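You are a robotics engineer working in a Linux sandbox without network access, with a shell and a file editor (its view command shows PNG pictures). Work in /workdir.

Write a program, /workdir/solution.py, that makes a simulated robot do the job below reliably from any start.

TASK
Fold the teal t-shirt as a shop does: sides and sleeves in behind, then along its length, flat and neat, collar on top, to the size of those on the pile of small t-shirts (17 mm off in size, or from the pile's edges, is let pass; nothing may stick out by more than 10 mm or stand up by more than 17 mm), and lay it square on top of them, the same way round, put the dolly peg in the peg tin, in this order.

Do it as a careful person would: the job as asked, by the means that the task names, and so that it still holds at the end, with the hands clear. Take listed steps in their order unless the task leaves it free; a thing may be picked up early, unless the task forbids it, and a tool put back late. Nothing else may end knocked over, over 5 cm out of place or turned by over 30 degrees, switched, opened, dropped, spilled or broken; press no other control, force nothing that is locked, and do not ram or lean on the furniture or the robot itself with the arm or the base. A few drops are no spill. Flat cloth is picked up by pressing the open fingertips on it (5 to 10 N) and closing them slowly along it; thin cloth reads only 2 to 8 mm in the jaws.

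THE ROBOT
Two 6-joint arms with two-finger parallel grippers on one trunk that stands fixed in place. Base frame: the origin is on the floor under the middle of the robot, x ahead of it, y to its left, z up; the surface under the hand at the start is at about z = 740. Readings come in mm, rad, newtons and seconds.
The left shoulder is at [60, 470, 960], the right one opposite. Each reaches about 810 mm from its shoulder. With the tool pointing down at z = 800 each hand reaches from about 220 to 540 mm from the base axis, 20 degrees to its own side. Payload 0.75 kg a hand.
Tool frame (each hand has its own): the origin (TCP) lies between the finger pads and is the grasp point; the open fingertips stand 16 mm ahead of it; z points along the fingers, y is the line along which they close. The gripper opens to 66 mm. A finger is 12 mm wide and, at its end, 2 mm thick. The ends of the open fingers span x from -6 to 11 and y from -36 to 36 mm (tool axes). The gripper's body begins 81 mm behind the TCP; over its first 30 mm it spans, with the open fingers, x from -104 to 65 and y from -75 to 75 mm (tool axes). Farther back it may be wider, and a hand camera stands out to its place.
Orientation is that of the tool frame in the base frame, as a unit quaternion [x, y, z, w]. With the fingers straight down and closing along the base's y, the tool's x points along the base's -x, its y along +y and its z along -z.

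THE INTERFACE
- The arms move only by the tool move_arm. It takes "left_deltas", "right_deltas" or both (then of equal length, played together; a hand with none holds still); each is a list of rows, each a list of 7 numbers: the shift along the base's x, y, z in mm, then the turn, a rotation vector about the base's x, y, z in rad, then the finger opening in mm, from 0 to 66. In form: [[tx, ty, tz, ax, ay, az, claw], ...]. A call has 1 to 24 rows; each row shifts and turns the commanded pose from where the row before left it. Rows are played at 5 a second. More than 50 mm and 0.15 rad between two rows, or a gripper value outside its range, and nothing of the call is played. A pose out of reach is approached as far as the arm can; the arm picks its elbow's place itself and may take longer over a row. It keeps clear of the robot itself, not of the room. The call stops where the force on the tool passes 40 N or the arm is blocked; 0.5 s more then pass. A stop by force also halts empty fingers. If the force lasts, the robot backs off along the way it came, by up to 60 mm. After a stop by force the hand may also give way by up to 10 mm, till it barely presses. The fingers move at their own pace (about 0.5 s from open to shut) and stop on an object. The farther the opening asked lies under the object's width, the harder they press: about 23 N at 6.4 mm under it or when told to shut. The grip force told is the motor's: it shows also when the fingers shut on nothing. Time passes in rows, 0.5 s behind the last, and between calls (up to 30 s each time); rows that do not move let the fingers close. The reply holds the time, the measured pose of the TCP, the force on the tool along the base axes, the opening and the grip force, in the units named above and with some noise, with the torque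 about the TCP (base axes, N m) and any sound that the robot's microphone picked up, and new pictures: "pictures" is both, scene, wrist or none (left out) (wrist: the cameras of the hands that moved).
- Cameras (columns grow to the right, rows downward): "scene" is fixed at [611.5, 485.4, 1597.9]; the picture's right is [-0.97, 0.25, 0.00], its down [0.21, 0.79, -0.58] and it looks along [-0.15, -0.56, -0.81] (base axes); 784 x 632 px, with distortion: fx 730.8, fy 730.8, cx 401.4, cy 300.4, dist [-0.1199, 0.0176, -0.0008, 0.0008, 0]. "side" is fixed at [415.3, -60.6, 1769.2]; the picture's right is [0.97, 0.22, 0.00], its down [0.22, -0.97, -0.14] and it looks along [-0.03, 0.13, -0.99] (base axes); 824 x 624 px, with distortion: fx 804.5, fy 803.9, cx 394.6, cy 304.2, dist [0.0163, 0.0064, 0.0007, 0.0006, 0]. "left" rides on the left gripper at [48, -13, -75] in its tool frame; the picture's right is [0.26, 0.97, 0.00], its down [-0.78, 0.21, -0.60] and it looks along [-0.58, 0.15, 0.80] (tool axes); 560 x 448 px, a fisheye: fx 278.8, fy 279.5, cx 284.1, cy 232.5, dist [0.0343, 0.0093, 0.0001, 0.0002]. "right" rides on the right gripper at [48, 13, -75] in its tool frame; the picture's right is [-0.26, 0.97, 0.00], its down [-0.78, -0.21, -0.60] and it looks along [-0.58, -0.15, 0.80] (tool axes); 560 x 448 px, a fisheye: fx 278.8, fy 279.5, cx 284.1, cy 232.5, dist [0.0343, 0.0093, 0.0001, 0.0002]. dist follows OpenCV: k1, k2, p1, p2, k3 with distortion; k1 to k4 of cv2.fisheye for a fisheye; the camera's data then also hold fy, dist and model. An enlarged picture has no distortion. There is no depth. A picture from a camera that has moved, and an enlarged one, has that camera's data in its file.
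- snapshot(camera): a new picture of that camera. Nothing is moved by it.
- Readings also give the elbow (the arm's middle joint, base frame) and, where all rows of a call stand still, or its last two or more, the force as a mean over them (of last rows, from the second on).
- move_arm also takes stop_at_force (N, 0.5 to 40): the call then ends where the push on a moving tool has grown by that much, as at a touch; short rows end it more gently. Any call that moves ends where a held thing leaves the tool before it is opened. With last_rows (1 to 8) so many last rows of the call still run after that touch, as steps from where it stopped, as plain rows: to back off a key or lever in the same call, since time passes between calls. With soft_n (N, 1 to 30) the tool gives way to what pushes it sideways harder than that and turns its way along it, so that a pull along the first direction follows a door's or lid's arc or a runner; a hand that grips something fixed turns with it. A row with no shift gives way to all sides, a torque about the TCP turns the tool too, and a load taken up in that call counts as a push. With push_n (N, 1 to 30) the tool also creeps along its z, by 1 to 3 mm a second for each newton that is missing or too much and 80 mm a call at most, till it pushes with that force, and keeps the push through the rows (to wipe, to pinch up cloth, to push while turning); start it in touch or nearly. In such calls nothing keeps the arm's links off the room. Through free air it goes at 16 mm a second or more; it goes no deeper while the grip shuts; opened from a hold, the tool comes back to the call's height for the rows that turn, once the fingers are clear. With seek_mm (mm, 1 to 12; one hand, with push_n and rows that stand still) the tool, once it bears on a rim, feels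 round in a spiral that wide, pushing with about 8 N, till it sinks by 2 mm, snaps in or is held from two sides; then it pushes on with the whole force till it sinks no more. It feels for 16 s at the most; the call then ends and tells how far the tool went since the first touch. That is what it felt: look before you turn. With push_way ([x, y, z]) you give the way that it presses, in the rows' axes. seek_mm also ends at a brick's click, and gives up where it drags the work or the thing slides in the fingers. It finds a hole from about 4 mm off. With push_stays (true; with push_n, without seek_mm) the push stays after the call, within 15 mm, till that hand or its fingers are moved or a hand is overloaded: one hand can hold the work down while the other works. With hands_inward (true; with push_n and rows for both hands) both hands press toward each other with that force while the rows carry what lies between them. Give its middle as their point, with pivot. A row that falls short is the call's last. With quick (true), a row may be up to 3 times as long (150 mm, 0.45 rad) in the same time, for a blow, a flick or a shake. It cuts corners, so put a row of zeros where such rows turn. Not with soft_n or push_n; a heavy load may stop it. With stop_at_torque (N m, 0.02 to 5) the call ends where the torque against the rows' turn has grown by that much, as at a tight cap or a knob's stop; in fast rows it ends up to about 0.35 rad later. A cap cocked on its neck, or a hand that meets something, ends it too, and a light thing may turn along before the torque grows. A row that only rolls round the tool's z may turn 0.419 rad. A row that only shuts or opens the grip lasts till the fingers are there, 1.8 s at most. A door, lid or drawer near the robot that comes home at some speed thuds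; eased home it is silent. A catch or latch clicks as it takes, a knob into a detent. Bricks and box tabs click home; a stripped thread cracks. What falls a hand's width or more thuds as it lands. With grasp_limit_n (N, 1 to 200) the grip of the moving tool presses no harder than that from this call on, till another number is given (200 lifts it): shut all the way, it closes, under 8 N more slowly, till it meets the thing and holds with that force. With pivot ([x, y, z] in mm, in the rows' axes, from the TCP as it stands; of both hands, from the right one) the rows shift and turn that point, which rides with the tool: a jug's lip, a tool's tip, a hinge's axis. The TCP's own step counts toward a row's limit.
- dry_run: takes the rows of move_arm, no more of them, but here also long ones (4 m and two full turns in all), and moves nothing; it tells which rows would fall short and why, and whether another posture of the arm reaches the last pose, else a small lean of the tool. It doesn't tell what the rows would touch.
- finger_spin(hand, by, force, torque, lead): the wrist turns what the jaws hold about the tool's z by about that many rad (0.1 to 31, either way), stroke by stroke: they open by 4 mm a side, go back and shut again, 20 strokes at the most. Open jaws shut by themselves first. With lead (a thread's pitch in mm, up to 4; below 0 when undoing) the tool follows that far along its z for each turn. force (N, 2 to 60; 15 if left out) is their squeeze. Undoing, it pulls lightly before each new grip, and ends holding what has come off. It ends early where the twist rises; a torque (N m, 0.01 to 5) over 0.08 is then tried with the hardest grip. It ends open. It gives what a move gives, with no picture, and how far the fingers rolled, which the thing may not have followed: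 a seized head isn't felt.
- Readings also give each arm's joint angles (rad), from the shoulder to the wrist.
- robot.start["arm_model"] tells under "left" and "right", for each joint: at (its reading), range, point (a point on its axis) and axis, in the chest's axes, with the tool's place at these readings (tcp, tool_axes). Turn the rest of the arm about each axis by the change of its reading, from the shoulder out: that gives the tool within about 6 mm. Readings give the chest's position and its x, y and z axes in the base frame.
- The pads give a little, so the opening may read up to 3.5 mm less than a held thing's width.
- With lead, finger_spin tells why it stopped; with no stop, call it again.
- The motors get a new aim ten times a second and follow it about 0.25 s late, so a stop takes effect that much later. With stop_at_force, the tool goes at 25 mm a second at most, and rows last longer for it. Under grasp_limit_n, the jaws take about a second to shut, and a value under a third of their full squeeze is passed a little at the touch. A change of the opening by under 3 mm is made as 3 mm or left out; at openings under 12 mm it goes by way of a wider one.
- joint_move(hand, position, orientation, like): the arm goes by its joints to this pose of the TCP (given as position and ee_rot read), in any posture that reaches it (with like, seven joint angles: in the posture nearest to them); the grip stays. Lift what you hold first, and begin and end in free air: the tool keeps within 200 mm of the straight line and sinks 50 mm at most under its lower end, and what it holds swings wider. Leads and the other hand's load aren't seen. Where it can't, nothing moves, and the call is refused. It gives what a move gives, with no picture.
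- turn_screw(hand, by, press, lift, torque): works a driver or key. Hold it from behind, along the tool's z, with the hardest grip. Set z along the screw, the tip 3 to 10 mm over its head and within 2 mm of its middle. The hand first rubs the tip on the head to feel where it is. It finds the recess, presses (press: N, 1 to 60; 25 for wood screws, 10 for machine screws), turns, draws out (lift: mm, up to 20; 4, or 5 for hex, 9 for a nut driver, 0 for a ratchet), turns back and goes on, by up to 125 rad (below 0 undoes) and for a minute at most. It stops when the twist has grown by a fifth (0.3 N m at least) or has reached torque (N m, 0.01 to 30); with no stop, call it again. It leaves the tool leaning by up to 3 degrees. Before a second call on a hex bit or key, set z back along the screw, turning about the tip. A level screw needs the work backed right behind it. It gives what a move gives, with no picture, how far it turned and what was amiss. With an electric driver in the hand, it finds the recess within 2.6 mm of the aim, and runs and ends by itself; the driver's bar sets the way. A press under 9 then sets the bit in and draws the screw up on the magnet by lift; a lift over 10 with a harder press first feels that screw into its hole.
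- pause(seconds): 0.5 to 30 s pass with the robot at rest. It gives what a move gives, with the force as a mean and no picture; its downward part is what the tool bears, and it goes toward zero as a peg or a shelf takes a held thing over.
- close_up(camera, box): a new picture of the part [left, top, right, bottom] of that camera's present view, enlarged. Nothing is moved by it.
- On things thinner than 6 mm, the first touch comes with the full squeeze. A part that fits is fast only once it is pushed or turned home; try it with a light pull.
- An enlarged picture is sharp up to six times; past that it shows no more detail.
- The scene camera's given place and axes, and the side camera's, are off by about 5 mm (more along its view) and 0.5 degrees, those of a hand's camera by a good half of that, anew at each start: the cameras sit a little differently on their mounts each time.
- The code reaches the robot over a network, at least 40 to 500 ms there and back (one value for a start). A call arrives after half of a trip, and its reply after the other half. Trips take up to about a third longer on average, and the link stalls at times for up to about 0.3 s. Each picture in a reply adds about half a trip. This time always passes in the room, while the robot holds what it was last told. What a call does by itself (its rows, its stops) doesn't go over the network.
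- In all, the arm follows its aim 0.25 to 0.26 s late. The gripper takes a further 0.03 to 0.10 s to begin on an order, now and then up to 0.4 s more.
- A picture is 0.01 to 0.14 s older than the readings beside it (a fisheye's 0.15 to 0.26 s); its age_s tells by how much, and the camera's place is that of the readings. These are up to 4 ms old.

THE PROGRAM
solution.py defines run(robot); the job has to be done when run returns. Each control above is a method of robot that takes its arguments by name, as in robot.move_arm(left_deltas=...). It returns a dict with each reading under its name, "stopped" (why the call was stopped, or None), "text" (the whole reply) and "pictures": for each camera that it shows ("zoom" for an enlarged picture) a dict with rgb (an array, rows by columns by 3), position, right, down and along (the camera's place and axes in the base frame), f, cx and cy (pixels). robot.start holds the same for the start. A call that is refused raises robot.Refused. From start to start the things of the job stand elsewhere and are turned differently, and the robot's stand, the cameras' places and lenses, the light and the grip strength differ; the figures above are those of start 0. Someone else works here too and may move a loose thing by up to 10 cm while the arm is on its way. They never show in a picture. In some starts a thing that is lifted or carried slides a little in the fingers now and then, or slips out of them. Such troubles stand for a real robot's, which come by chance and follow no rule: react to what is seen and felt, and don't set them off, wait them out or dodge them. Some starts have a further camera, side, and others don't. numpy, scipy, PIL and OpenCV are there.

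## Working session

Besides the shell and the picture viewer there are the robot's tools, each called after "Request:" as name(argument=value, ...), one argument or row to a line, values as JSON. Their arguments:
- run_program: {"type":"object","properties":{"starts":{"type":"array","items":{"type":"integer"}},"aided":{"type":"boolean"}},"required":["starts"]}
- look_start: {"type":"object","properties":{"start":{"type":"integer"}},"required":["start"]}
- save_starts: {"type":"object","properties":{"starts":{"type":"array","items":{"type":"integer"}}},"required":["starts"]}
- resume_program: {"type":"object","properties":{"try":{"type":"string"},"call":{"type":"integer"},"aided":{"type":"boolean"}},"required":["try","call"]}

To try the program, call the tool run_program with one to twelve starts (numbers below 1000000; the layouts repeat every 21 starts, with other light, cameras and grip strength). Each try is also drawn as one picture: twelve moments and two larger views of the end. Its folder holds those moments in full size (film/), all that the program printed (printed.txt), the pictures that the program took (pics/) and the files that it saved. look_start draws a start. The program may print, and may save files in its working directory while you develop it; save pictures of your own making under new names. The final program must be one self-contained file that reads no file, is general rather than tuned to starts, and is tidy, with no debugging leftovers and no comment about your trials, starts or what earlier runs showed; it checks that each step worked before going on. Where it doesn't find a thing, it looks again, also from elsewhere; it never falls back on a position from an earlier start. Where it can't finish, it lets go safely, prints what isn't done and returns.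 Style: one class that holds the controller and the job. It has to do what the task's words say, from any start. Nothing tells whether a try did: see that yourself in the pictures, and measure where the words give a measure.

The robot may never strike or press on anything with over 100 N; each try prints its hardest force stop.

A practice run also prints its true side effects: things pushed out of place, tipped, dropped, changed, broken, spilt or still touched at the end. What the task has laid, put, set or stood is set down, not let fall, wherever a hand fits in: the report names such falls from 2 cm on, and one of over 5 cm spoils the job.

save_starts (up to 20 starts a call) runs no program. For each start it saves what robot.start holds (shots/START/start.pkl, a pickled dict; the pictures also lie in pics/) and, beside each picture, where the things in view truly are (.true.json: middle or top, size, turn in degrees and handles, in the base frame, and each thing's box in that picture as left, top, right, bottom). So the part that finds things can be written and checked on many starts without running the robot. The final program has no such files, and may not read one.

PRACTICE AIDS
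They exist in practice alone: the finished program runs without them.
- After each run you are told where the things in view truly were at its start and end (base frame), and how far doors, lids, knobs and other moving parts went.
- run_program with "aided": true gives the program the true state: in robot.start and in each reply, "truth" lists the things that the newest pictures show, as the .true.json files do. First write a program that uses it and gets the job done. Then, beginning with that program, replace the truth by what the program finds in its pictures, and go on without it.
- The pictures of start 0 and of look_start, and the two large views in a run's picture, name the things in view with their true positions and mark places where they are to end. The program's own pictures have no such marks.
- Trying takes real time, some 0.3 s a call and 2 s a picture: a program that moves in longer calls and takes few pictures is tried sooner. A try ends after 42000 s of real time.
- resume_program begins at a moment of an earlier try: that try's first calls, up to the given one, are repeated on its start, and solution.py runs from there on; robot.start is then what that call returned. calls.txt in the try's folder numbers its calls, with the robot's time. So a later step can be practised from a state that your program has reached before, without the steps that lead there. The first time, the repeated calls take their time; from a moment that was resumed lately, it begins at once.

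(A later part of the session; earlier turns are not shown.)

```bash
cd /workdir && cat src/c_control.py
```

```text
# Poses of the right hand (the left one mirrors them): out of the way, and three that overlook the table.
REST = (300, -470, 1080, 0, 0, 0)
ACROSS = (460, -215, 1160, 0.8, 0.43, 2.0)
OVER = (378, -185, 1140, 0.5, 0.1, -1.45)
WIDE = (400, -556, 1210, 0.5, 0.25, 1.7)
# Close looks at the solid things: distance, and heading off the arm's own.
CLOSE_LOOKS = {"tin": ((230, 0.0),), "peg": ((200, 0.9), (110, 0.0)), "pile": ((340, 0.8), (340, 0.0))}
# Where they can be gripped (place in their own frame, the jaws' lie, a penalty), and what the jaws then read.
GRASPS = {"peg": [(0, 0, 2, 0, 0)],
          "tin": [(x, y, 28, 0, abs(x) / 150) for x in (-35, 0, 35) for y in (-49, 49)]
          + [(x, 0, 28, np.pi / 2, 0.4) for x in (-74, 74)]}
GRIPPED = {"peg": (8, 19), "tin": (0.6, 7)}
# Where the peg fits into the tin: how far beside its middle, and how much turned.
BERTHS = [(0, 0), (0, -0.3), (0, 0.3), (0, -0.6), (0, 0.6), (-18, 0), (18, 0)]
# The height from which the shirt hangs free, and the one at which it is let go.
HANG, LOW = 440.0, 8.0
# A fold: how far outside the wanted edge its crease is aimed, for a side and for the hem.
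SIDE_CREASE, HEM_CREASE = 12.0, 10.0
# How far the lower finger goes under the folded shirt, and the hand's tilt as it goes in and as it grips.
SCOOP, SCOOP_TILTS = 32.0, (0.95, 0.82)
HOW = dict(side=(24, 40, 30), hem=(24, 40, 30), taper=3, apart=5, beyond=25, force_second=False)
# Under this area the shirt is a heap; over so many cells of its print, it lies face up.
HEAP_AREA, DUCK_CELLS = 55000, 30
# What must be clear for the folding, about the middle of the hem.
WORK_AREA = mirrored([(-70, 0), (-70, 250), (320, 270), (440, 150), (460, 0)])


class Unfinished(Exception):
    """A step of the job could not be done."""


class ShirtFolder:
    """The controller and the job."""

    def __init__(self, robot):
        self.robot, self.reply = robot, robot.start
        # What the calibration finds. A hand: six joint offsets, then the turn and shift of its camera.
        self.errors = {"left": np.zeros(12), "right": np.zeros(12), "scene": np.zeros(6), "side": np.zeros(6)}
        self.white, self.things, self.homes, self.arms = {}, {}, {}, {}
        self.room, self.cloth, self.bench = None, None, vec(300, 0, 0)
        self.last_held = np.zeros((2, 2))
        for hand in HANDS:
            self.arms[hand] = Bag(grip=66, floor=TABLE + 4)
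            self.take_stock(hand, [np.zeros(6)])

    # ---- Readings

    def measured(self, hand):
        return vec(*self.reply[hand + "_position"]), Rotation.from_quat(self.reply[hand + "_ee_rot"]).as_matrix()

    def joints(self, hand):
        return arm_joints(hand, *self.measured(hand))

    def gap(self, hand):
        return self.reply[hand + "_finger_gap"]

    def tip(self, hand):
        """Where the fingertips truly are."""
        tcp, axes = arm_chain(hand, self.joints(hand) + self.errors[hand][:6])[:2]
        return tcp + FINGERTIP * axes[:, 2]

    def actual(self, hand, like):
        """The pose that the hand is in, with the roll of the pose like."""
        axes = self.measured(hand)[1] @ turn(2, -like[5])
        tip = self.tip(hand)
        heading = like[3] + wrap(bearing(axes[:, 1]) - np.pi / 2 - like[3])
        return vec(*tip, heading, np.arctan2(axes[:2, 2] @ way(heading), -axes[2, 2]), like[5])

    # ---- Motion

    def between(self, hand, start, goal, share):
        """A pose on the way, leaning further where it would be out of reach."""
        pose = start + (goal - start) * share
        for extra in np.arange(0, 0.6, 0.04):
            leaning = pose + vec(0, 0, 0, 0, extra, 0)
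            if share == 1 or reachable(hand, leaning, 0.3):
                return leaning
        return pose

    def aim(self, hand, pose):
        """The command that brings the hand to a pose, allowing for sag and friction."""
        arm = self.arms[hand]
        q = arm_joints(hand, *tool_frame(pose)) - self.errors[hand][:6]
        arm.going = np.clip(arm.going + (q - arm.q) / 0.004, -1, 1)
        arm.q = q
        lead = q + joint_lag(hand, q, arm.going)
        lead[2] = max(lead[2], 0.16)
        return arm_chain(hand, lead)[:2]

    def move(self, plan, step=45.0, **options):
        """Play a plan: for each hand that moves, equally many stops, each a pose or (pose, opening).

        A pose of None stays where the hand is. Returns whether the whole plan was played.
        """
        stops = {hand: [s if isinstance(s, tuple) else (s, None) for s in plan[hand]] for hand in plan}
        rows = {hand: [] for hand in plan}
        for leg in zip(*stops.values()):
            start = {hand: self.arms[hand].pose for hand in plan}
            goal = {hand: start[hand] if pose is None else pose for hand, (pose, _) in zip(plan, leg)}
            grips = {hand: (self.arms[hand].grip, self.arms[hand].grip if grip is None else grip)
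                     for hand, (_, grip) in zip(plan, leg)}
            count = max(max(norm((goal[h] - start[h])[:3]) / step, norm((goal[h] - start[h])[3:]) / 0.13) for h in plan)
            for share in np.linspace(0, 1, max(2, int(np.ceil(count)) + 1))[1:]:
                poses = {hand: self.between(hand, start[hand], goal[hand], share) for hand in plan}
                shifts = {}
                for hand, pose in poses.items():
                    arm = self.arms[hand]
                    tcp, axes = self.aim(hand, pose)
                    shifts[hand] = np.r_[tcp - arm.command[0], Rotation.from_matrix(axes @ arm.command[1].T).as_rotvec()]
                    arm.command, arm.pose, arm.grip = (tcp, axes), pose, grips[hand][1]
                most = 2.95 if options.get("quick") else 1
                parts = max(1, *(int(np.ceil(max(norm(s[:3]) / 49.5, norm(s[3:]) / 0.149) / most)) for s in shifts.values()))
                for hand, shift in shifts.items():
                    rows[hand] += [Bag(row=[*map(float, shift / parts), float(self.arms[hand].grip)], pose=poses[hand])] * parts
        total = len(rows[next(iter(plan))])
        size = int(np.ceil(total / np.ceil(total / 24)))
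        for first in range(0, total, size):
            batch = {hand + "_deltas": [r.row for r in rows[hand][first:first + size]] for hand in plan}
            self.reply = self.robot.move_arm(**batch, **options)
            if self.reply["stopped"] or "out of reach" in self.reply["text"]:
                for hand in plan:
                    self.take_stock(hand, [r.pose for r in rows[hand][first:first + size]])
                return False
        return True

    def take_stock(self, hand, poses):
        """Guess the command from the readings, as after a move along these poses that was cut short."""
        arm = self.arms[hand]
        arm.pose = self.actual(hand, min(poses, key=lambda p: norm(p[:3] - self.tip(hand))))
        arm.q, arm.going, arm.doubt = self.joints(hand), np.zeros(6), 5.0
        arm.command = arm_chain(hand, arm.q + joint_lag(hand, arm.q, arm.going))[:2]

    def learn(self, hand):
        """In free air, how far the hand is off tells where its command truly is."""
        arm = self.arms[hand]
        share = arm.doubt / (arm.doubt + 1)
        (tcp, axes), (meant, meant_axes) = self.measured(hand), arm_chain(hand, arm.q)[:2]
        twist = Rotation.from_matrix(axes @ meant_axes.T) ** share
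        arm.command = arm.command[0] + share * (tcp - meant), twist.as_matrix() @ arm.command[1]
        arm.doubt = share + 0.02

    # ---- Cameras

    def view(self, name, picture=None):
        """A picture with its camera's data and its colour masks."""
        if picture is None:
            picture = self.robot.snapshot(camera=name)["pictures"][name]
        u, _, v = np.linalg.svd(np.column_stack([picture["right"], picture["down"], picture["along"]]))
        view = Bag(name=name, rgb=picture["rgb"], given=(vec(*picture["position"]), u @ v),
                   focal=vec(picture["f"], picture.get("fy", picture["f"])), centre=vec(picture["cx"], picture["cy"]),
                   fisheye=picture.get("model") == "fisheye", dist=vec(*picture.get("dist", [0] * 5)))
        free = np.zeros(view.rgb.shape[:2], np.uint8)
        free[2:-2, 2:-2] = 1
        if name in HANDS:
            tcp, axes = self.measured(name)
            view.q = self.joints(name)
            view.position, view.axes = view.given
            view.given = (view.position - tcp) @ axes, axes.T @ view.axes
            free &= cv2.circle(np.zeros_like(free), np.int32(view.centre).tolist(), 310, 1, -1)
            for side in (1, -1):
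                finger = (FINGER + vec(0, self.gap(name) / 2, 0)) * vec(1, side, 1)
                edges = np.linspace(finger[:, None], finger[None], 6).reshape(-1, 3)
                cv2.fillConvexPoly(free, cv2.convexHull(np.int32(project(view, tcp + edges @ axes.T))), 0)
            free = cv2.erode(free, np.ones((7, 7)))
        self.orient(view, self.errors)
        for hand in set(HANDS) - {name}:
            middles, radii = arm_balls(hand, *self.measured(hand))
            for pixel, size in zip(project(view, middles), 1.35 * radii / norm(middles - view.position)):
                cv2.circle(free, np.int32(pixel).tolist(), int(size * view.focal[0]), 0, -1)
        view.free = free > 0
        if name not in self.white:
            self.white[name] = self.table_colour(view)
        view.masks = colour_masks(view.rgb, self.white[name])
        return view

    @staticmethod
    def table_colour(view):
        rgb = view.rgb[view.free].astype(float)
        high, low = rgb.max(1), rgb.min(1)
        pale = (high > 0.7 * np.percentile(high, 95)) & (high - low < 0.3 * high)
        return np.median(rgb[pale], axis=0)

    @staticmethod
    def orient(view, errors):
        """Set a view's true place and axes from the calibration."""
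        error, (position, axes) = errors[view.name], view.given
        position, axes = position + error[-3:], axes @ cv2.Rodrigues(error[-6:-3].copy())[0]
        if view.name in HANDS:
            tcp, tool = arm_chain(view.name, view.q + error[:6])[:2]
            position, axes = tcp + tool @ position, tool @ axes
        view.position, view.axes = position, axes

    def calibrate(self, views):
        """Find the errors of arms and cameras, and the solid things' places, from how all views agree."""
        found = {name: agreeing([s for view in views for s in sightings(view, name)], 70) for name in THINGS}
        rough = {name: max(group, key=lambda s: (s.whole, s.seen[1].mean())).at for name, group in found.items() if group}
        found = {name: [s for s in found[name] if s.whole] for name in rough}
        spread = np.r_[np.tile(np.r_[0.02, 0.025, 0.025, 0.045, 0.04, 0.045, [0.005] * 3, [2.0] * 3], 2),
                       np.tile(np.r_[[0.007] * 3, [4.0] * 3], 2)]

        def unpack(x):
            errors = dict(zip(self.errors, np.split(x[:36] * spread, (12, 24, 30))))
            return errors, dict(zip(found, x[36:].reshape(-1, 3) * vec(10, 10, 0.1)))

        def misfit(x):
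            errors, places = unpack(x)
            for view in views:
                self.orient(view, errors)
            misses = [sighting_error(s, name, places[name]) for name in found for s in found[name]]
            return np.concatenate([x[:36], 0.05 * (x - start)[36:], *misses])

        start = np.concatenate([np.zeros(36), *(at / vec(10, 10, 0.1) for at in rough.values())])
        fit = least_squares(misfit, start, loss="soft_l1", max_nfev=40, diff_step=1e-4)
        fit = least_squares(misfit, fit.x, loss="cauchy", f_scale=1.5, max_nfev=20, diff_step=1e-4)
        misfit(fit.x)
        self.errors, self.things = unpack(fit.x)
```

```bash
cd /workdir && cat src/d_things.py
```

```text
    # ---- Looking

    @staticmethod
    def own(hand, pose):
        """A pose of the right hand, mirrored for the left."""
        return vec(*pose) * (vec(1, -1, 1, -1, 1, -1) if hand == "left" else 1)

    def route(self, goals, grip, height=TABLE + 130):
        """A plan that takes empty hands over the things to these poses, one after the other if they would meet."""
        plan = {}
        for hand, goal in goals.items():
            up, over = self.arms[hand].pose.copy(), goal.copy()
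            up[2], over[2] = max(up[2], height), max(over[2], height)
            plan[hand] = [up, (over, grip), goal]
        for first in (None, *HANDS):
            ways = {h: [self.between(h, plan[h][0], plan[h][1][0], np.clip(2 * t - (h != first), 0, 1) if first else t)
                        for t in np.linspace(0.1, 0.9, 9)] for h in plan}
            if len(plan) < 2 or min(clearance(dict(zip(ways, poses))) for poses in zip(*ways.values())) > 5:
                break
        if first:
            plan = {h: [p[0], p[1], None, p[2]] if h == first else [p[0], None, p[1], p[2]] for h, p in plan.items()}
        return plan

    def travel(self, goals, grip=None):
        """Take empty hands to these poses, and the other hand out of their way. Returns whether they got there."""
        goals = dict(goals)
        for hand in HANDS:
            if hand not in goals and (self.arms[hand].pose[1] * SIDE[hand] < 400 or self.arms[hand].pose[2] < 1000):
                goals[hand] = self.own(hand, REST)
        for _ in range(2):
            if not goals or self.move(self.route(goals, grip)):
                for hand in goals:
                    self.learn(hand)
                return True
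            for hand in goals:
                self.retreat(hand)
        return False

    def retreat(self, hand):
        """After a move that was cut short, bring an empty hand back to its rest by its joints."""
        if self.tip(hand)[2] < TABLE + 120:
            self.move({hand: [self.arms[hand].pose + raised(90)]})
        tcp, axes = tool_frame(self.own(hand, REST))
        with suppress(self.robot.Refused):
            self.reply = self.robot.joint_move(hand=hand, position=tcp.tolist(), like=self.robot.start[hand + "_joint angles"],
                                               orientation=Rotation.from_matrix(axes).as_quat().tolist())
            self.take_stock(hand, [self.own(hand, REST)])

    def look_from(self, goals):
        self.travel(goals, 66)
        return [self.view(hand) for hand in goals]

    def look_at(self, hand, point, distance, aside=0.0):
        """A view of a point, with the fingers aimed at it from a distance; None if it is too far off."""
        heading = outward(hand, point) + aside
        for tilt in np.arange(0.1, 1.0, 0.05):
            pose = vec(*(point + distance * vec(*(-np.sin(tilt) * way(heading)), np.cos(tilt))), heading, tilt, 0)
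            if reachable(hand, pose, 0.6):
                return self.look_from({hand: pose})[0]
        return None

    def survey(self):
        """Look the table over, calibrate, and find the table's edges and the things on it."""
        self.travel({}, 66)
        views = [self.view(name) for name in self.robot.start["pictures"] if name not in HANDS]
        for pose in (WIDE, ACROSS, OVER):
            views += self.look_from({hand: self.own(hand, pose) for hand in HANDS})
        self.calibrate(views)
        for hand, names in (("left", ("tin", "peg")), ("right", ("peg", "tin", "pile"))):
            for name in names:
                if name in self.things:
                    point = vec(*self.things[name][:2], THINGS[name].z)
                    views += [self.look_at(hand, point, *how) for how in CLOSE_LOOKS[name]]
        views = [view for view in views if view]
        self.calibrate(views)
        cloth = cloth_map(views[:8])
        if cloth is None:
            raise Unfinished("the teal t-shirt is not in sight")
        self.cloth = cloth
        self.room = table_room(views, self.keep_out() < 0)
        for name in THINGS:
            if name not in self.things:
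                self.locate(name)

    def nearer_hand(self, point):
        return min(HANDS, key=lambda hand: norm(point[:2] - SHOULDER[hand][:2]))

    def sight(self, name, views):
        """Take a thing's place from the views, if they show it. Returns whether they show all of it."""
        found = [s for view in views if view for s in sightings(view, name) if sample(self.room, s.at[None, :2])[0] > -20]
        if not found:
            return False
        best = max(found, key=lambda s: (s.whole, s.seen[1].mean()))
        at = best.at
        if best.whole:
            at = least_squares(lambda at: sighting_error(best, name, at), at, x_scale=(10, 10, 0.1)).x
        before = self.things.get(name, at)[2]
        self.things[name] = vec(*at[:2], before + wrap(at[2] - before, np.pi))
        return best.whole

    def locate(self, name, hand=None):
        """Look at a thing from close by; where it is not where it was, search the table for it."""
        distance, searches = CLOSE_LOOKS[name][-1][0], [OVER, WIDE, ACROSS]
        for attempt in range(12):
            before = self.things.get(name)
            if before is not None:
                point = vec(*before[:2], THINGS[name].z)
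                eye = hand if hand and attempt < 6 else self.nearer_hand(point)
                view = self.look_at(eye, point, distance + 30 * (attempt // 3), (0, 0.6, -0.6)[attempt % 3])
                if self.sight(name, [view]) and norm(self.things[name][:2] - before[:2]) < 35:
                    return self.things[name]
            if self.things.get(name) is before:
                self.sight(name, self.look_from({h: self.own(h, searches[attempt % 3]) for h in HANDS}))
        raise Unfinished(f"the {name} cannot be found")

    # ---- The tin and the peg

    def keep_out(self, without=None):
        """Distance of each cell from the other things on the table."""
        taken = self.cloth.mask.copy() if self.cloth else np.zeros(GRID.shape[:2], bool)
        for name, at in self.things.items():
            if name != without:
                taken |= draw(cv2.convexHull(np.float32(place(THINGS[name].skin, at)[:, :2]))[:, 0])
        return -depth_in(taken)

    def free_places(self, name, room, toward, pull):
        """Places (x, y, turn) where the thing stands on the table, best first: with most room, and near a point."""
        spots = GRID[::10, ::10].reshape(-1, 2)
        spots = spots[np.min([norm(spots - SHOULDER[hand][:2]) for hand in HANDS], axis=0) < 800]
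        room, skin = np.minimum(room, self.keep_out(name) - 35), THINGS[name].skin[:16, :2]
        places, scores = [], []
        for angle in np.arange(12) * np.pi / 12:
            points = spots[:, None] + place(skin, vec(0, 0, angle))
            stands = sample(self.room, points).min(1) > 10
            places.append(np.c_[spots, np.full(len(spots), angle)][stands])
            scores.append((np.minimum(sample(room, points).min(1), 60) - pull * norm(spots - toward))[stands])
        best = np.vstack(places)[np.argsort(-np.concatenate(scores))[:1500]]
        return [at + vec(0, 0, half) for at in best for half in (0, np.pi)]

    def carrying(self, name, start, goals, hands=HANDS):
        """How one hand can take the thing at start and set it down level at the first goal that allows it."""
        grasps = []
        for hand in hands:
            for x, y, z, along, penalty in GRASPS[name]:
                for heading, skew, tilt in product(along + vec(0, np.pi), (0, -0.25, 0.25), np.arange(0, 0.85, 0.1)):
                    grasp = Bag(hand=hand, tip=vec(x, y, TABLE + z), heading=heading, tilt=tilt)
                    grasp.take = holding(grasp, start, skew)
                    if grasp.take is not None:
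                        grasp.cost = penalty + tilt + 3 * abs(skew) + 0.3 * abs(grasp.take[3] - outward(hand, grasp.take))
                        grasps.append(grasp)
        grasps.sort(key=lambda grasp: grasp.cost)
        for goal in goals:
            for grasp in grasps:
                grasp.put, grasp.goal = holding(grasp, goal), goal
                if grasp.put is not None:
                    return grasp
        return None

    def carry(self, name, grasp, rise=0.0):
        """Take the thing and set it down rise above the table. Returns whether it was held all the way."""
        hand, (low, high) = grasp.hand, GRIPPED[name]
        take, put = (pose + raised(self.arms[hand].floor - TABLE - 2) for pose in (grasp.take, grasp.put))
        self.travel({hand: take + raised(45)}, 36)
        if not (self.move({hand: [take, (None, 0)]}, step=15) and low < self.gap(hand) < high):
            self.let_go(hand, take[2])
            return False
        self.homes.setdefault(name, self.things[name])
        held = unplace(place(THINGS[name].skin, self.things[name])[:, :2], take[[0, 1, 3]])
        swept = np.vstack([place(held, pose[[0, 1, 3]]) for pose in np.linspace(take, put, 25)[1:]])
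        lift = raised(14 if sample(self.keep_out(name), swept).min() > 5 else 70 if rise else 110)
        if not (self.move({hand: [take + lift, put + lift]}, step=35) and self.gap(hand) > low):
            self.things[name] = vec(*self.tip(hand)[:2], self.things[name][2] + self.arms[hand].pose[3] - take[3])
            self.let_go(hand, take[2] + rise)
            return False
        self.things[name] = grasp.goal
        self.let_go(hand, put[2] + rise)
        return True

    def let_go(self, hand, z):
        """Lower what the hand may still hold to the height z, open, and rise."""
        pose = self.arms[hand].pose.copy()
        if self.gap(hand) > 0.7:
            pose[2] = z
            self.move({hand: [pose]}, step=12)
        self.move({hand: [(None, min(self.gap(hand) + 13, 40)), pose + raised(65)]}, step=25)

    def bring(self, name, goals, rise=0.0):
        """One try at bringing the thing to one of the goals; if no hand can, to where both hands reach it."""
        at = self.locate(name)
        grasp = self.carrying(name, at, goals)
        if grasp is None:
            relays = self.free_places(name, self.room, vec(370, 0), 0.25)[:300]
            grasp, rise = self.carrying(name, at, (relay for relay in relays if self.carrying(name, relay, goals[:20]))), 0.0
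        if grasp is None:
            raise Unfinished(f"the {name} is out of reach")
        if grasp.hand != self.nearer_hand(at):
            grasp = self.carrying(name, self.locate(name, grasp.hand), [grasp.goal], [grasp.hand])
        return grasp is not None and self.carry(name, grasp, rise)

    def clear_away(self, name):
        """Set the thing aside if it lies where the shirt is to be folded."""
        away = -depth_in(draw(place(WORK_AREA, self.bench)) | self.way_to_pile())
        goals = self.free_places(name, np.minimum(away, 2 * self.room), vec(560, 400), 0.06)
        goals = goals[next((i for i, at in enumerate(goals) if self.carrying(name, at, [at])), 0):][:300]
        enough = min(0, sample(away, place(THINGS[name].skin, goals[-1])).min()) - 12
        for _ in range(7):
            if sample(away, place(THINGS[name].skin, self.things[name])).min() > enough:
                return
            self.bring(name, goals)
            self.locate(name)
        raise Unfinished(f"the {name} could not be set aside")

    def way_to_pile(self):
        """The cells over which the heap and the pile travel to the bench."""
        ends = np.vstack([self.cloth.outline, place(FOLDED * 1.3, self.things["pile"]), place(STRIP, self.bench)])
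        return draw(cv2.convexHull(np.float32(ends))[:, 0])

    def put_tin_back(self):
        """Bring the tin back to where it stood; a little nearer if that is at the end of the arm's reach."""
        if "tin" not in self.homes:
            return
        home = self.homes["tin"]
        toward = SHOULDER[self.nearer_hand(home)][:2] - home[:2]
        home = home + vec(*(unit(toward) * np.clip(norm(toward) - 675, 0, 20)), 0)
        for _ in range(7):
            at = self.locate("tin")
            if norm(at[:2] - home[:2]) < 20 and abs(wrap(at[2] - home[2])) < 0.3:
                return
            self.bring("tin", [home + vec(0, 0, skew) for skew in (0, -0.2, 0.2)])
        raise Unfinished("the tin could not be put back")

    def peg_in_tin(self):
        """Whether the peg is seen on the tin's floor."""
        hand = self.nearer_hand(self.things["tin"])
        floor = draw(place(rounded_box(144, 94, 15, (0,)), self.locate("tin", hand)))
        view = self.view(hand)
        return (from_above(view, view.masks.peg & view.free, TABLE + 10)[floor] > 0.5).sum() * CELL ** 2 > 450

    def put_peg_in_tin(self):
        for _ in range(7):
            if self.peg_in_tin():
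                return
            tin = self.things["tin"]
            self.bring("peg", [vec(*place(vec(0, aside), tin), tin[2] + skew + half) for aside, skew in BERTHS
                               for half in (0, np.pi)], 5)
        raise Unfinished("the peg is not in the tin")
```

```bash
cd /workdir && cat src/e_cloth.py
```

```text
    # ---- Handling cloth

    def look_at_shirt(self, height=4.0):
        """Map the shirt's outline at a height over the table, from more places where some of it is hidden."""
        views = []
        for pose in (ACROSS, OVER, WIDE):
            views += self.look_from({hand: self.own(hand, pose) for hand in HANDS})
            if pose is ACROSS:
                views += [self.view(name) for name in self.robot.start["pictures"] if name not in HANDS]
            cloth = cloth_map(views, TABLE + height)
            if cloth and (cloth.hidden < 0.015 or pose is WIDE):
                self.cloth = cloth
                return cloth
        raise Unfinished("the teal t-shirt is not in sight")

    def bite(self, point, out, **how):
        """Where and how to pinch: a point of the outline and the bearing out of the cloth there."""
        return Bag(**{"point": point, "out": way(out), "closing": out, "depth": 14, "opening": 36, "thickness": 10, **how})

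    def edge_bite(self, at, toward, within=(-np.inf, np.inf), **how):
        """A bite at the outline's farthest point toward an angle of a frame, within a stretch of the frame's x."""
        local = unplace(self.cloth.outline, at)
        reach = np.where((local[:, 0] > within[0]) & (local[:, 0] < within[1]), local @ way(toward), -np.inf)
        near = norm(local - local[reach.argmax()]) < 25
        return self.bite(self.cloth.outline[near & (reach > reach.max() - 2)].mean(0), at[2] + toward, **how)

    def pinch_poses(self, bites):
        """The poses for bites, or None if one is out of reach."""
        likes, tips = {}, {}
        for hand, bite in bites.items():
            home = outward(hand, bite.point)
            likes[hand] = home + wrap(bite.closing + np.pi / 2 - home, np.pi), 0.1
            tips[hand] = vec(*(bite.point - bite.depth * bite.out), self.arms[hand].floor)
        poses = poses_at(tips, likes)
        for pose in (poses or {}).values():
            pose[:2] += 3 * way(pose[3])
        return poses

    def edge_shift(self, view, bite):
        """How far the cloth's edge about a bite lies from the map's in a close view."""
        patch, z = bite.point + GRID[:56, :56] - GRID[28, 28], TABLE + 0.6 * bite.thickness
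        seen = from_above(view, view.free & (view.masks.teal | ~view.masks.dark), z, patch) > 0.99
        seen &= norm(patch - bite.point) < 50
        cloth = from_above(view, view.masks.teal, z, patch)[seen]
        shifts = [vec(*shift) for shift in product(np.arange(-16, 17, 2), repeat=2)]
        return min(shifts, key=lambda s: abs(sample(self.cloth.mask, patch[seen] - s) - cloth).sum() + 0.25 * s @ s)

    def pinch(self, bites):
        """Press the open fingertips on the cloth and close them. Returns whether every hand holds cloth.

        Each bite then tells where the cloth lay that is now at the jaws (held), and that in the map (mapped).
        """
        poses = self.pinch_poses(bites)
        if poses is None or not self.travel({h: pose + raised(34 + bites[h].thickness) for h, pose in poses.items()}, 36):
            return False
        shifts = {hand: self.edge_shift(self.view(hand), bites[hand]) for hand in poses}
        for hand, pose in poses.items():
            pose[:2] += shifts[hand]
        self.move({h: [(pose + raised(12 + bites[h].thickness), bites[h].opening), pose - raised(4)]
                   for h, pose in poses.items()}, step=15)
        for _ in range(4):
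            deeper = {}
            for hand in poses:
                reach = norm(self.tip(hand)[:2] - SHOULDER[hand][:2])
                push = self.reply[hand + "_wrist_force"][2] - 2000 / reach
                if push < 4.0 and self.arms[hand].pose[2] > TABLE - 22:
                    deeper[hand] = [self.arms[hand].pose - raised((8.5 - push) * reach ** 2 / 400e3)]
            if not deeper or not self.move(deeper):
                break
        for hand, bite in bites.items():
            bite.held = self.tip(hand)[:2] - 0.28 * bite.opening * bite.out
            bite.mapped = bite.held - shifts[hand]
        self.move({hand: [(None, 0)] for hand in poses})
        for hand, bite in bites.items():
            arm = self.arms[hand]
            arm.pinched = arm.pose[3:5].copy()
            if bite.thickness <= 10:
                arm.floor = np.clip(self.tip(hand)[2], TABLE - 2, min(TABLE + 8, arm.floor + 3))
        return self.holds(poses)

    def holds(self, hands):
        return all(self.arms[hand].grip == 0 and self.gap(hand) > 0.8 for hand in hands)

    def lead(self, tracks, spin=0.0, step=45.0):
        """Lead held cloth along tracks (x, y, height over the table), turning the hands by spin on the way.

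        Points out of reach are drawn in. Returns whether the cloth is still held at the end.
        """
        hands = list(tracks)
        last = np.array([self.arms[hand].pose for hand in hands])
        points = [last[:, :3]]
        for stop in zip(*tracks.values()):
            goal = np.array([point + vec(0, 0, self.arms[hand].floor) for hand, point in zip(hands, stop)])
            points += list(np.linspace(points[-1], goal, int(norm(goal - points[-1]).max() / (2 * step)) + 2)[1:])
        stops = []
        for tips in points[1:]:
            for hand in hands:
                self.arms[hand].pinched[0] += spin / (len(points) - 1)
            likes = {hand: (self.arms[hand].pinched + pose[3:5]) / 2 for hand, pose in zip(hands, last)}
            for _ in range(40):
                poses = poses_at(dict(zip(hands, tips)), likes)
                if poses:
                    break
                tips = tips + [vec(*way(outward(hand, tip)), 0) * (-4 if tip[0] > 285 else 4) for hand, tip in zip(hands, tips)]
            else:
                return False
            last = np.array([poses[hand] for hand in hands])
            stops.append(last)
        for _ in range(3):
            arrived = self.move(dict(zip(hands, zip(*stops))), step)
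            if arrived or not self.holds(hands):
                return arrived and self.holds(hands)
            passed = np.argmin([norm(stop[0, :3] - self.tip(hands[0])) for stop in stops])
            stops = stops[min(passed + 1, len(stops) - 1):]
        return False

    def release(self, strokes, opening=26):
        """Open, and stroke each hand's pinch flat on the way out."""
        plan = {}
        for hand, stroke in strokes.items():
            pose = self.arms[hand].pose
            out = next((option.pose for share in np.linspace(1, 0.2, 5)
                        for option in pose_options(hand, pose[:3] + share * vec(*stroke, 0), *pose[3:5])), pose)
            plan[hand] = [(None, opening), out, out + raised(50)]
        self.move(plan, step=22)

    def pull_taut(self):
        """Draw the hands apart till the cloth holds them back. Returns half the span at which it is just taut."""
        left, right = (self.arms[hand].pose[:3] - vec(0, 0, self.arms[hand].floor) for hand in HANDS)
        half = norm(left - right) / 2
        slack = min(2 * half - norm(self.tip("left") - self.tip("right")), 4)
        while half < 225:
            half += 12
            if not self.lead({hand: [(left + right) / 2 + SIDE[hand] * half * unit(left - right)] for hand in HANDS}):
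                break
            apart = norm(self.tip("left") - self.tip("right"))
            if 2 * half - apart > slack + 10:
                return (apart + slack) / 2
        return half

    def put_down(self):
        """After a slip or a miss, lay down on the bench what the hands still hold, and let go."""
        holding = [hand for hand in HANDS if self.holds([hand])]
        height = max([self.tip(hand)[2] - TABLE for hand in holding], default=0)
        if height > 150:
            for hand in set(HANDS) - set(holding):
                self.move({hand: [self.arms[hand].pose + raised(30), self.own(hand, REST)]})
            half = norm(self.tip("left") - self.tip("right")) / 2 - 10 if len(holding) == 2 else 0
            self.lead({hand: [place(vec(x, SIDE[hand] * half, z), self.bench) for x, z in ((300, HANG), (40, 60), (40, 14))]
                       for hand in holding})
        elif height > 35:
            self.lead({hand: [vec(*self.tip(hand)[:2], 25)] for hand in holding})
        shut = [hand for hand in HANDS if self.arms[hand].grip == 0]
        if shut:
            self.release({hand: vec(0, 0) for hand in shut})

    # ---- Spreading the shirt

    def lay(self, bites, end, facing, travel):
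        """Take the shirt by two points, let it hang, pull it taut, and lay it out toward the origin of the frame end.

        facing is then the bearing from the right hand to the left, and travel how far off the laying begins.
        """
        if not self.pinch(bites):
            return False
        left, right = bites["left"].held, bites["right"].held
        spin, half = wrap(facing - bearing(left - right)), max(norm(left - right) / 2 - 6, 85)
        hanging = place(vec(0.65 * travel, 0), end)

        def abreast(*stops):
            return {hand: [vec(*(place(vec(x, 0), end) + SIDE[hand] * half * way(facing)), z) for x, z in stops] for hand in HANDS}

        lift = {hand: [vec(*((left + right) / 2 * (1 - share) + hanging * share + SIDE[hand] * half * way(facing - spin * (1 - share))),
                           50 + share * (HANG - 50)) for share in np.linspace(0, 1, 6)] for hand in HANDS}
        if not self.lead(lift, spin):
            return False
        half = self.pull_taut() + 2
        far = next((x for x in np.arange(travel, 0, -8) if poses_at(
            {hand: track[0] + vec(0, 0, TABLE + 4) for hand, track in abreast((x, HANG - 25)).items()},
            {hand: (0, 1.3) for hand in HANDS})), 0)
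        if not (self.holds(HANDS) and self.lead(abreast((far - 25, HANG), (far, HANG - 35), (far - 15, 375), (45, 45)))):
            return False
        half -= 4
        if not self.lead(abreast((18, LOW)), step=20):
            return False
        self.last_held = np.array([self.tip(hand)[:2] for hand in HANDS])
        self.release({hand: -25 * way(end[2]) for hand in HANDS})
        return True

    def drag(self, hand, bite, goal):
        """Pull the shirt over the table by one point."""
        if not (self.pinch({hand: bite}) and self.lead({hand: [vec(*bite.held, 22), vec(*goal, 22), vec(*goal, 10)]})):
            return False
        self.release({hand: vec(0, 0)})
        return True

    def corner_bites(self, pair):
        """Bites at two corners for the left and the right hand; across the tips of a heap."""
        bites = {hand: self.bite(corner.point, bearing(corner.out)) for hand, corner in zip(HANDS, pair)}
        for bite in bites.values():
            if self.cloth.area < HEAP_AREA:
                bite.depth, bite.opening, bite.closing, bite.thickness = 19, 50, bite.closing + np.pi / 2, 20
        return bites

    def lay_by(self, pair, away):
        """Lay the shirt out by two corners, toward the robot or away; or pull one nearer that its hand does not reach."""
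        bites = self.corner_bites(pair)
        for hand, other in (HANDS, HANDS[::-1]):
            if not self.pinch_poses({hand: bites[hand]}):
                toward = SHOULDER[hand][:2] - bites[hand].point
                goal = bites[hand].point + unit(toward) * max(norm(toward) - 665, 50)
                return self.drag(other, bites[hand], vec(max(goal[0], self.bench[0] + 50), goal[1]))
        if away:
            return self.lay(bites, vec(*place(vec(410, 0), self.bench), self.bench[2] + np.pi), self.bench[2] + np.pi / 2, 390)
        return self.lay(bites, self.bench, self.bench[2] + np.pi / 2, 440)

    def turn_round(self, pair):
        """Set an edge down at a quarter turn, change hands, and lay the shirt out by it after another quarter turn."""
        facing = 0.0 if pair[0].point[0] > pair[1].point[0] else np.pi
        if not self.lay(self.corner_bites(pair), vec(self.bench[0] + 165, 0, np.pi / 2 - facing), facing, 210):
            return False
        found = corners(self.look_at_shirt())
        return self.lay_by([min(found, key=lambda corner: norm(corner.point - held)) for held in self.last_held[::-1]], False)

    def spread_once(self):
        """One step toward the shirt lying open: lay a heap out by its tips, else by the free edge that is most like the hem."""
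        cloth, heap = self.cloth, self.cloth.area < HEAP_AREA

        def rank(edge):
            if heap:
                return -edge.length - 60 * sum(end.sharp for end in edge.ends)
            return edge.doubt + 30 * sum(norm(self.last_held - end.point).min() < 70 for end in edge.ends)

        for edge in sorted(edges(cloth), key=rank):
            bites = self.corner_bites(edge.ends).values()
            if edge.length < 170 or not all(any(self.pinch_poses({hand: bite}) for hand in HANDS) for bite in bites):
                continue
            face_up, askew = len(cloth.duck) > DUCK_CELLS, abs(wrap(edge.frame[2] - self.bench[2]))
            near = askew < np.pi / 2
            pair = edge.ends if near else edge.ends[::-1]
            if heap or edge.doubt > 2.3:
                return self.lay_by(pair, heap or near == face_up)
            if abs(askew - np.pi * face_up) < 1.75:
                return self.lay_by(edge.ends[::-1] if face_up else edge.ends, False)
            return self.turn_round(pair) if self.pinch_poses(self.corner_bites(pair)) else self.lay_by(pair, False)
        hand, point = min(product(HANDS, cloth.outline), key=lambda choice: norm(choice[1] - SHOULDER[choice[0]][:2]))
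        bite = self.bite(point, bearing(point - cloth.centre), depth=22, opening=54)
        return self.drag(hand, bite, point + place(vec(150, 0), self.bench) - cloth.centre)

    def pull_sleeves(self, at):
        """Pull both sleeves out against each other."""
        bites = {hand: self.edge_bite(at, SIDE[hand] * 1.3, (200, 350)) for hand in HANDS}
        if not self.pinch(bites):
            return False
        held = {hand: unplace(bite.held, at) for hand, bite in bites.items()}

        def abreast(half, z):
            return {hand: [place(vec(np.clip(290, x, x + 40), SIDE[hand] * half, z), at)] for hand, (x, _) in held.items()}

        if not (self.lead(abreast((held["left"] - held["right"])[1] / 2, 28), step=25)
                and self.lead(abreast(self.pull_taut() - 2, LOW), step=25)):
            return False
        self.last_held = np.array([self.tip(hand)[:2] for hand in HANDS])
        self.release({hand: 25 * bite.out for hand, bite in bites.items()})
        return True

    def spread(self):
        """Get the shirt to lie flat on the bench, face down, its hem toward the robot. Returns its frame."""
        pulls, pulled = 0, False
        for _ in range(14):
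            cloth = self.look_at_shirt()
            fit = lie(cloth, SHIRT, self.bench)
            placed = norm(fit.at[:2] - self.bench[:2]) < 60 and abs(fit.at[2] - self.bench[2]) < 0.2
            opened = placed and len(cloth.duck) <= DUCK_CELLS and fit.overlap > 0.8 and fit.high[0] - fit.low[0] > 400
            if HOW["force_second"] and pulled:
                HOW["force_second"] = False
            elif not HOW["force_second"] and opened and fit.overlap > 0.92 - 0.025 * pulls and sleeve_area(cloth, fit.at) > 6800 - 900 * pulls:
                return fit.at
            pulled = opened and not pulled
            pulls += pulled
            if not (self.pull_sleeves(fit.at) if pulled else self.spread_once()):
                self.put_down()
        raise Unfinished("the t-shirt could not be spread out")
```

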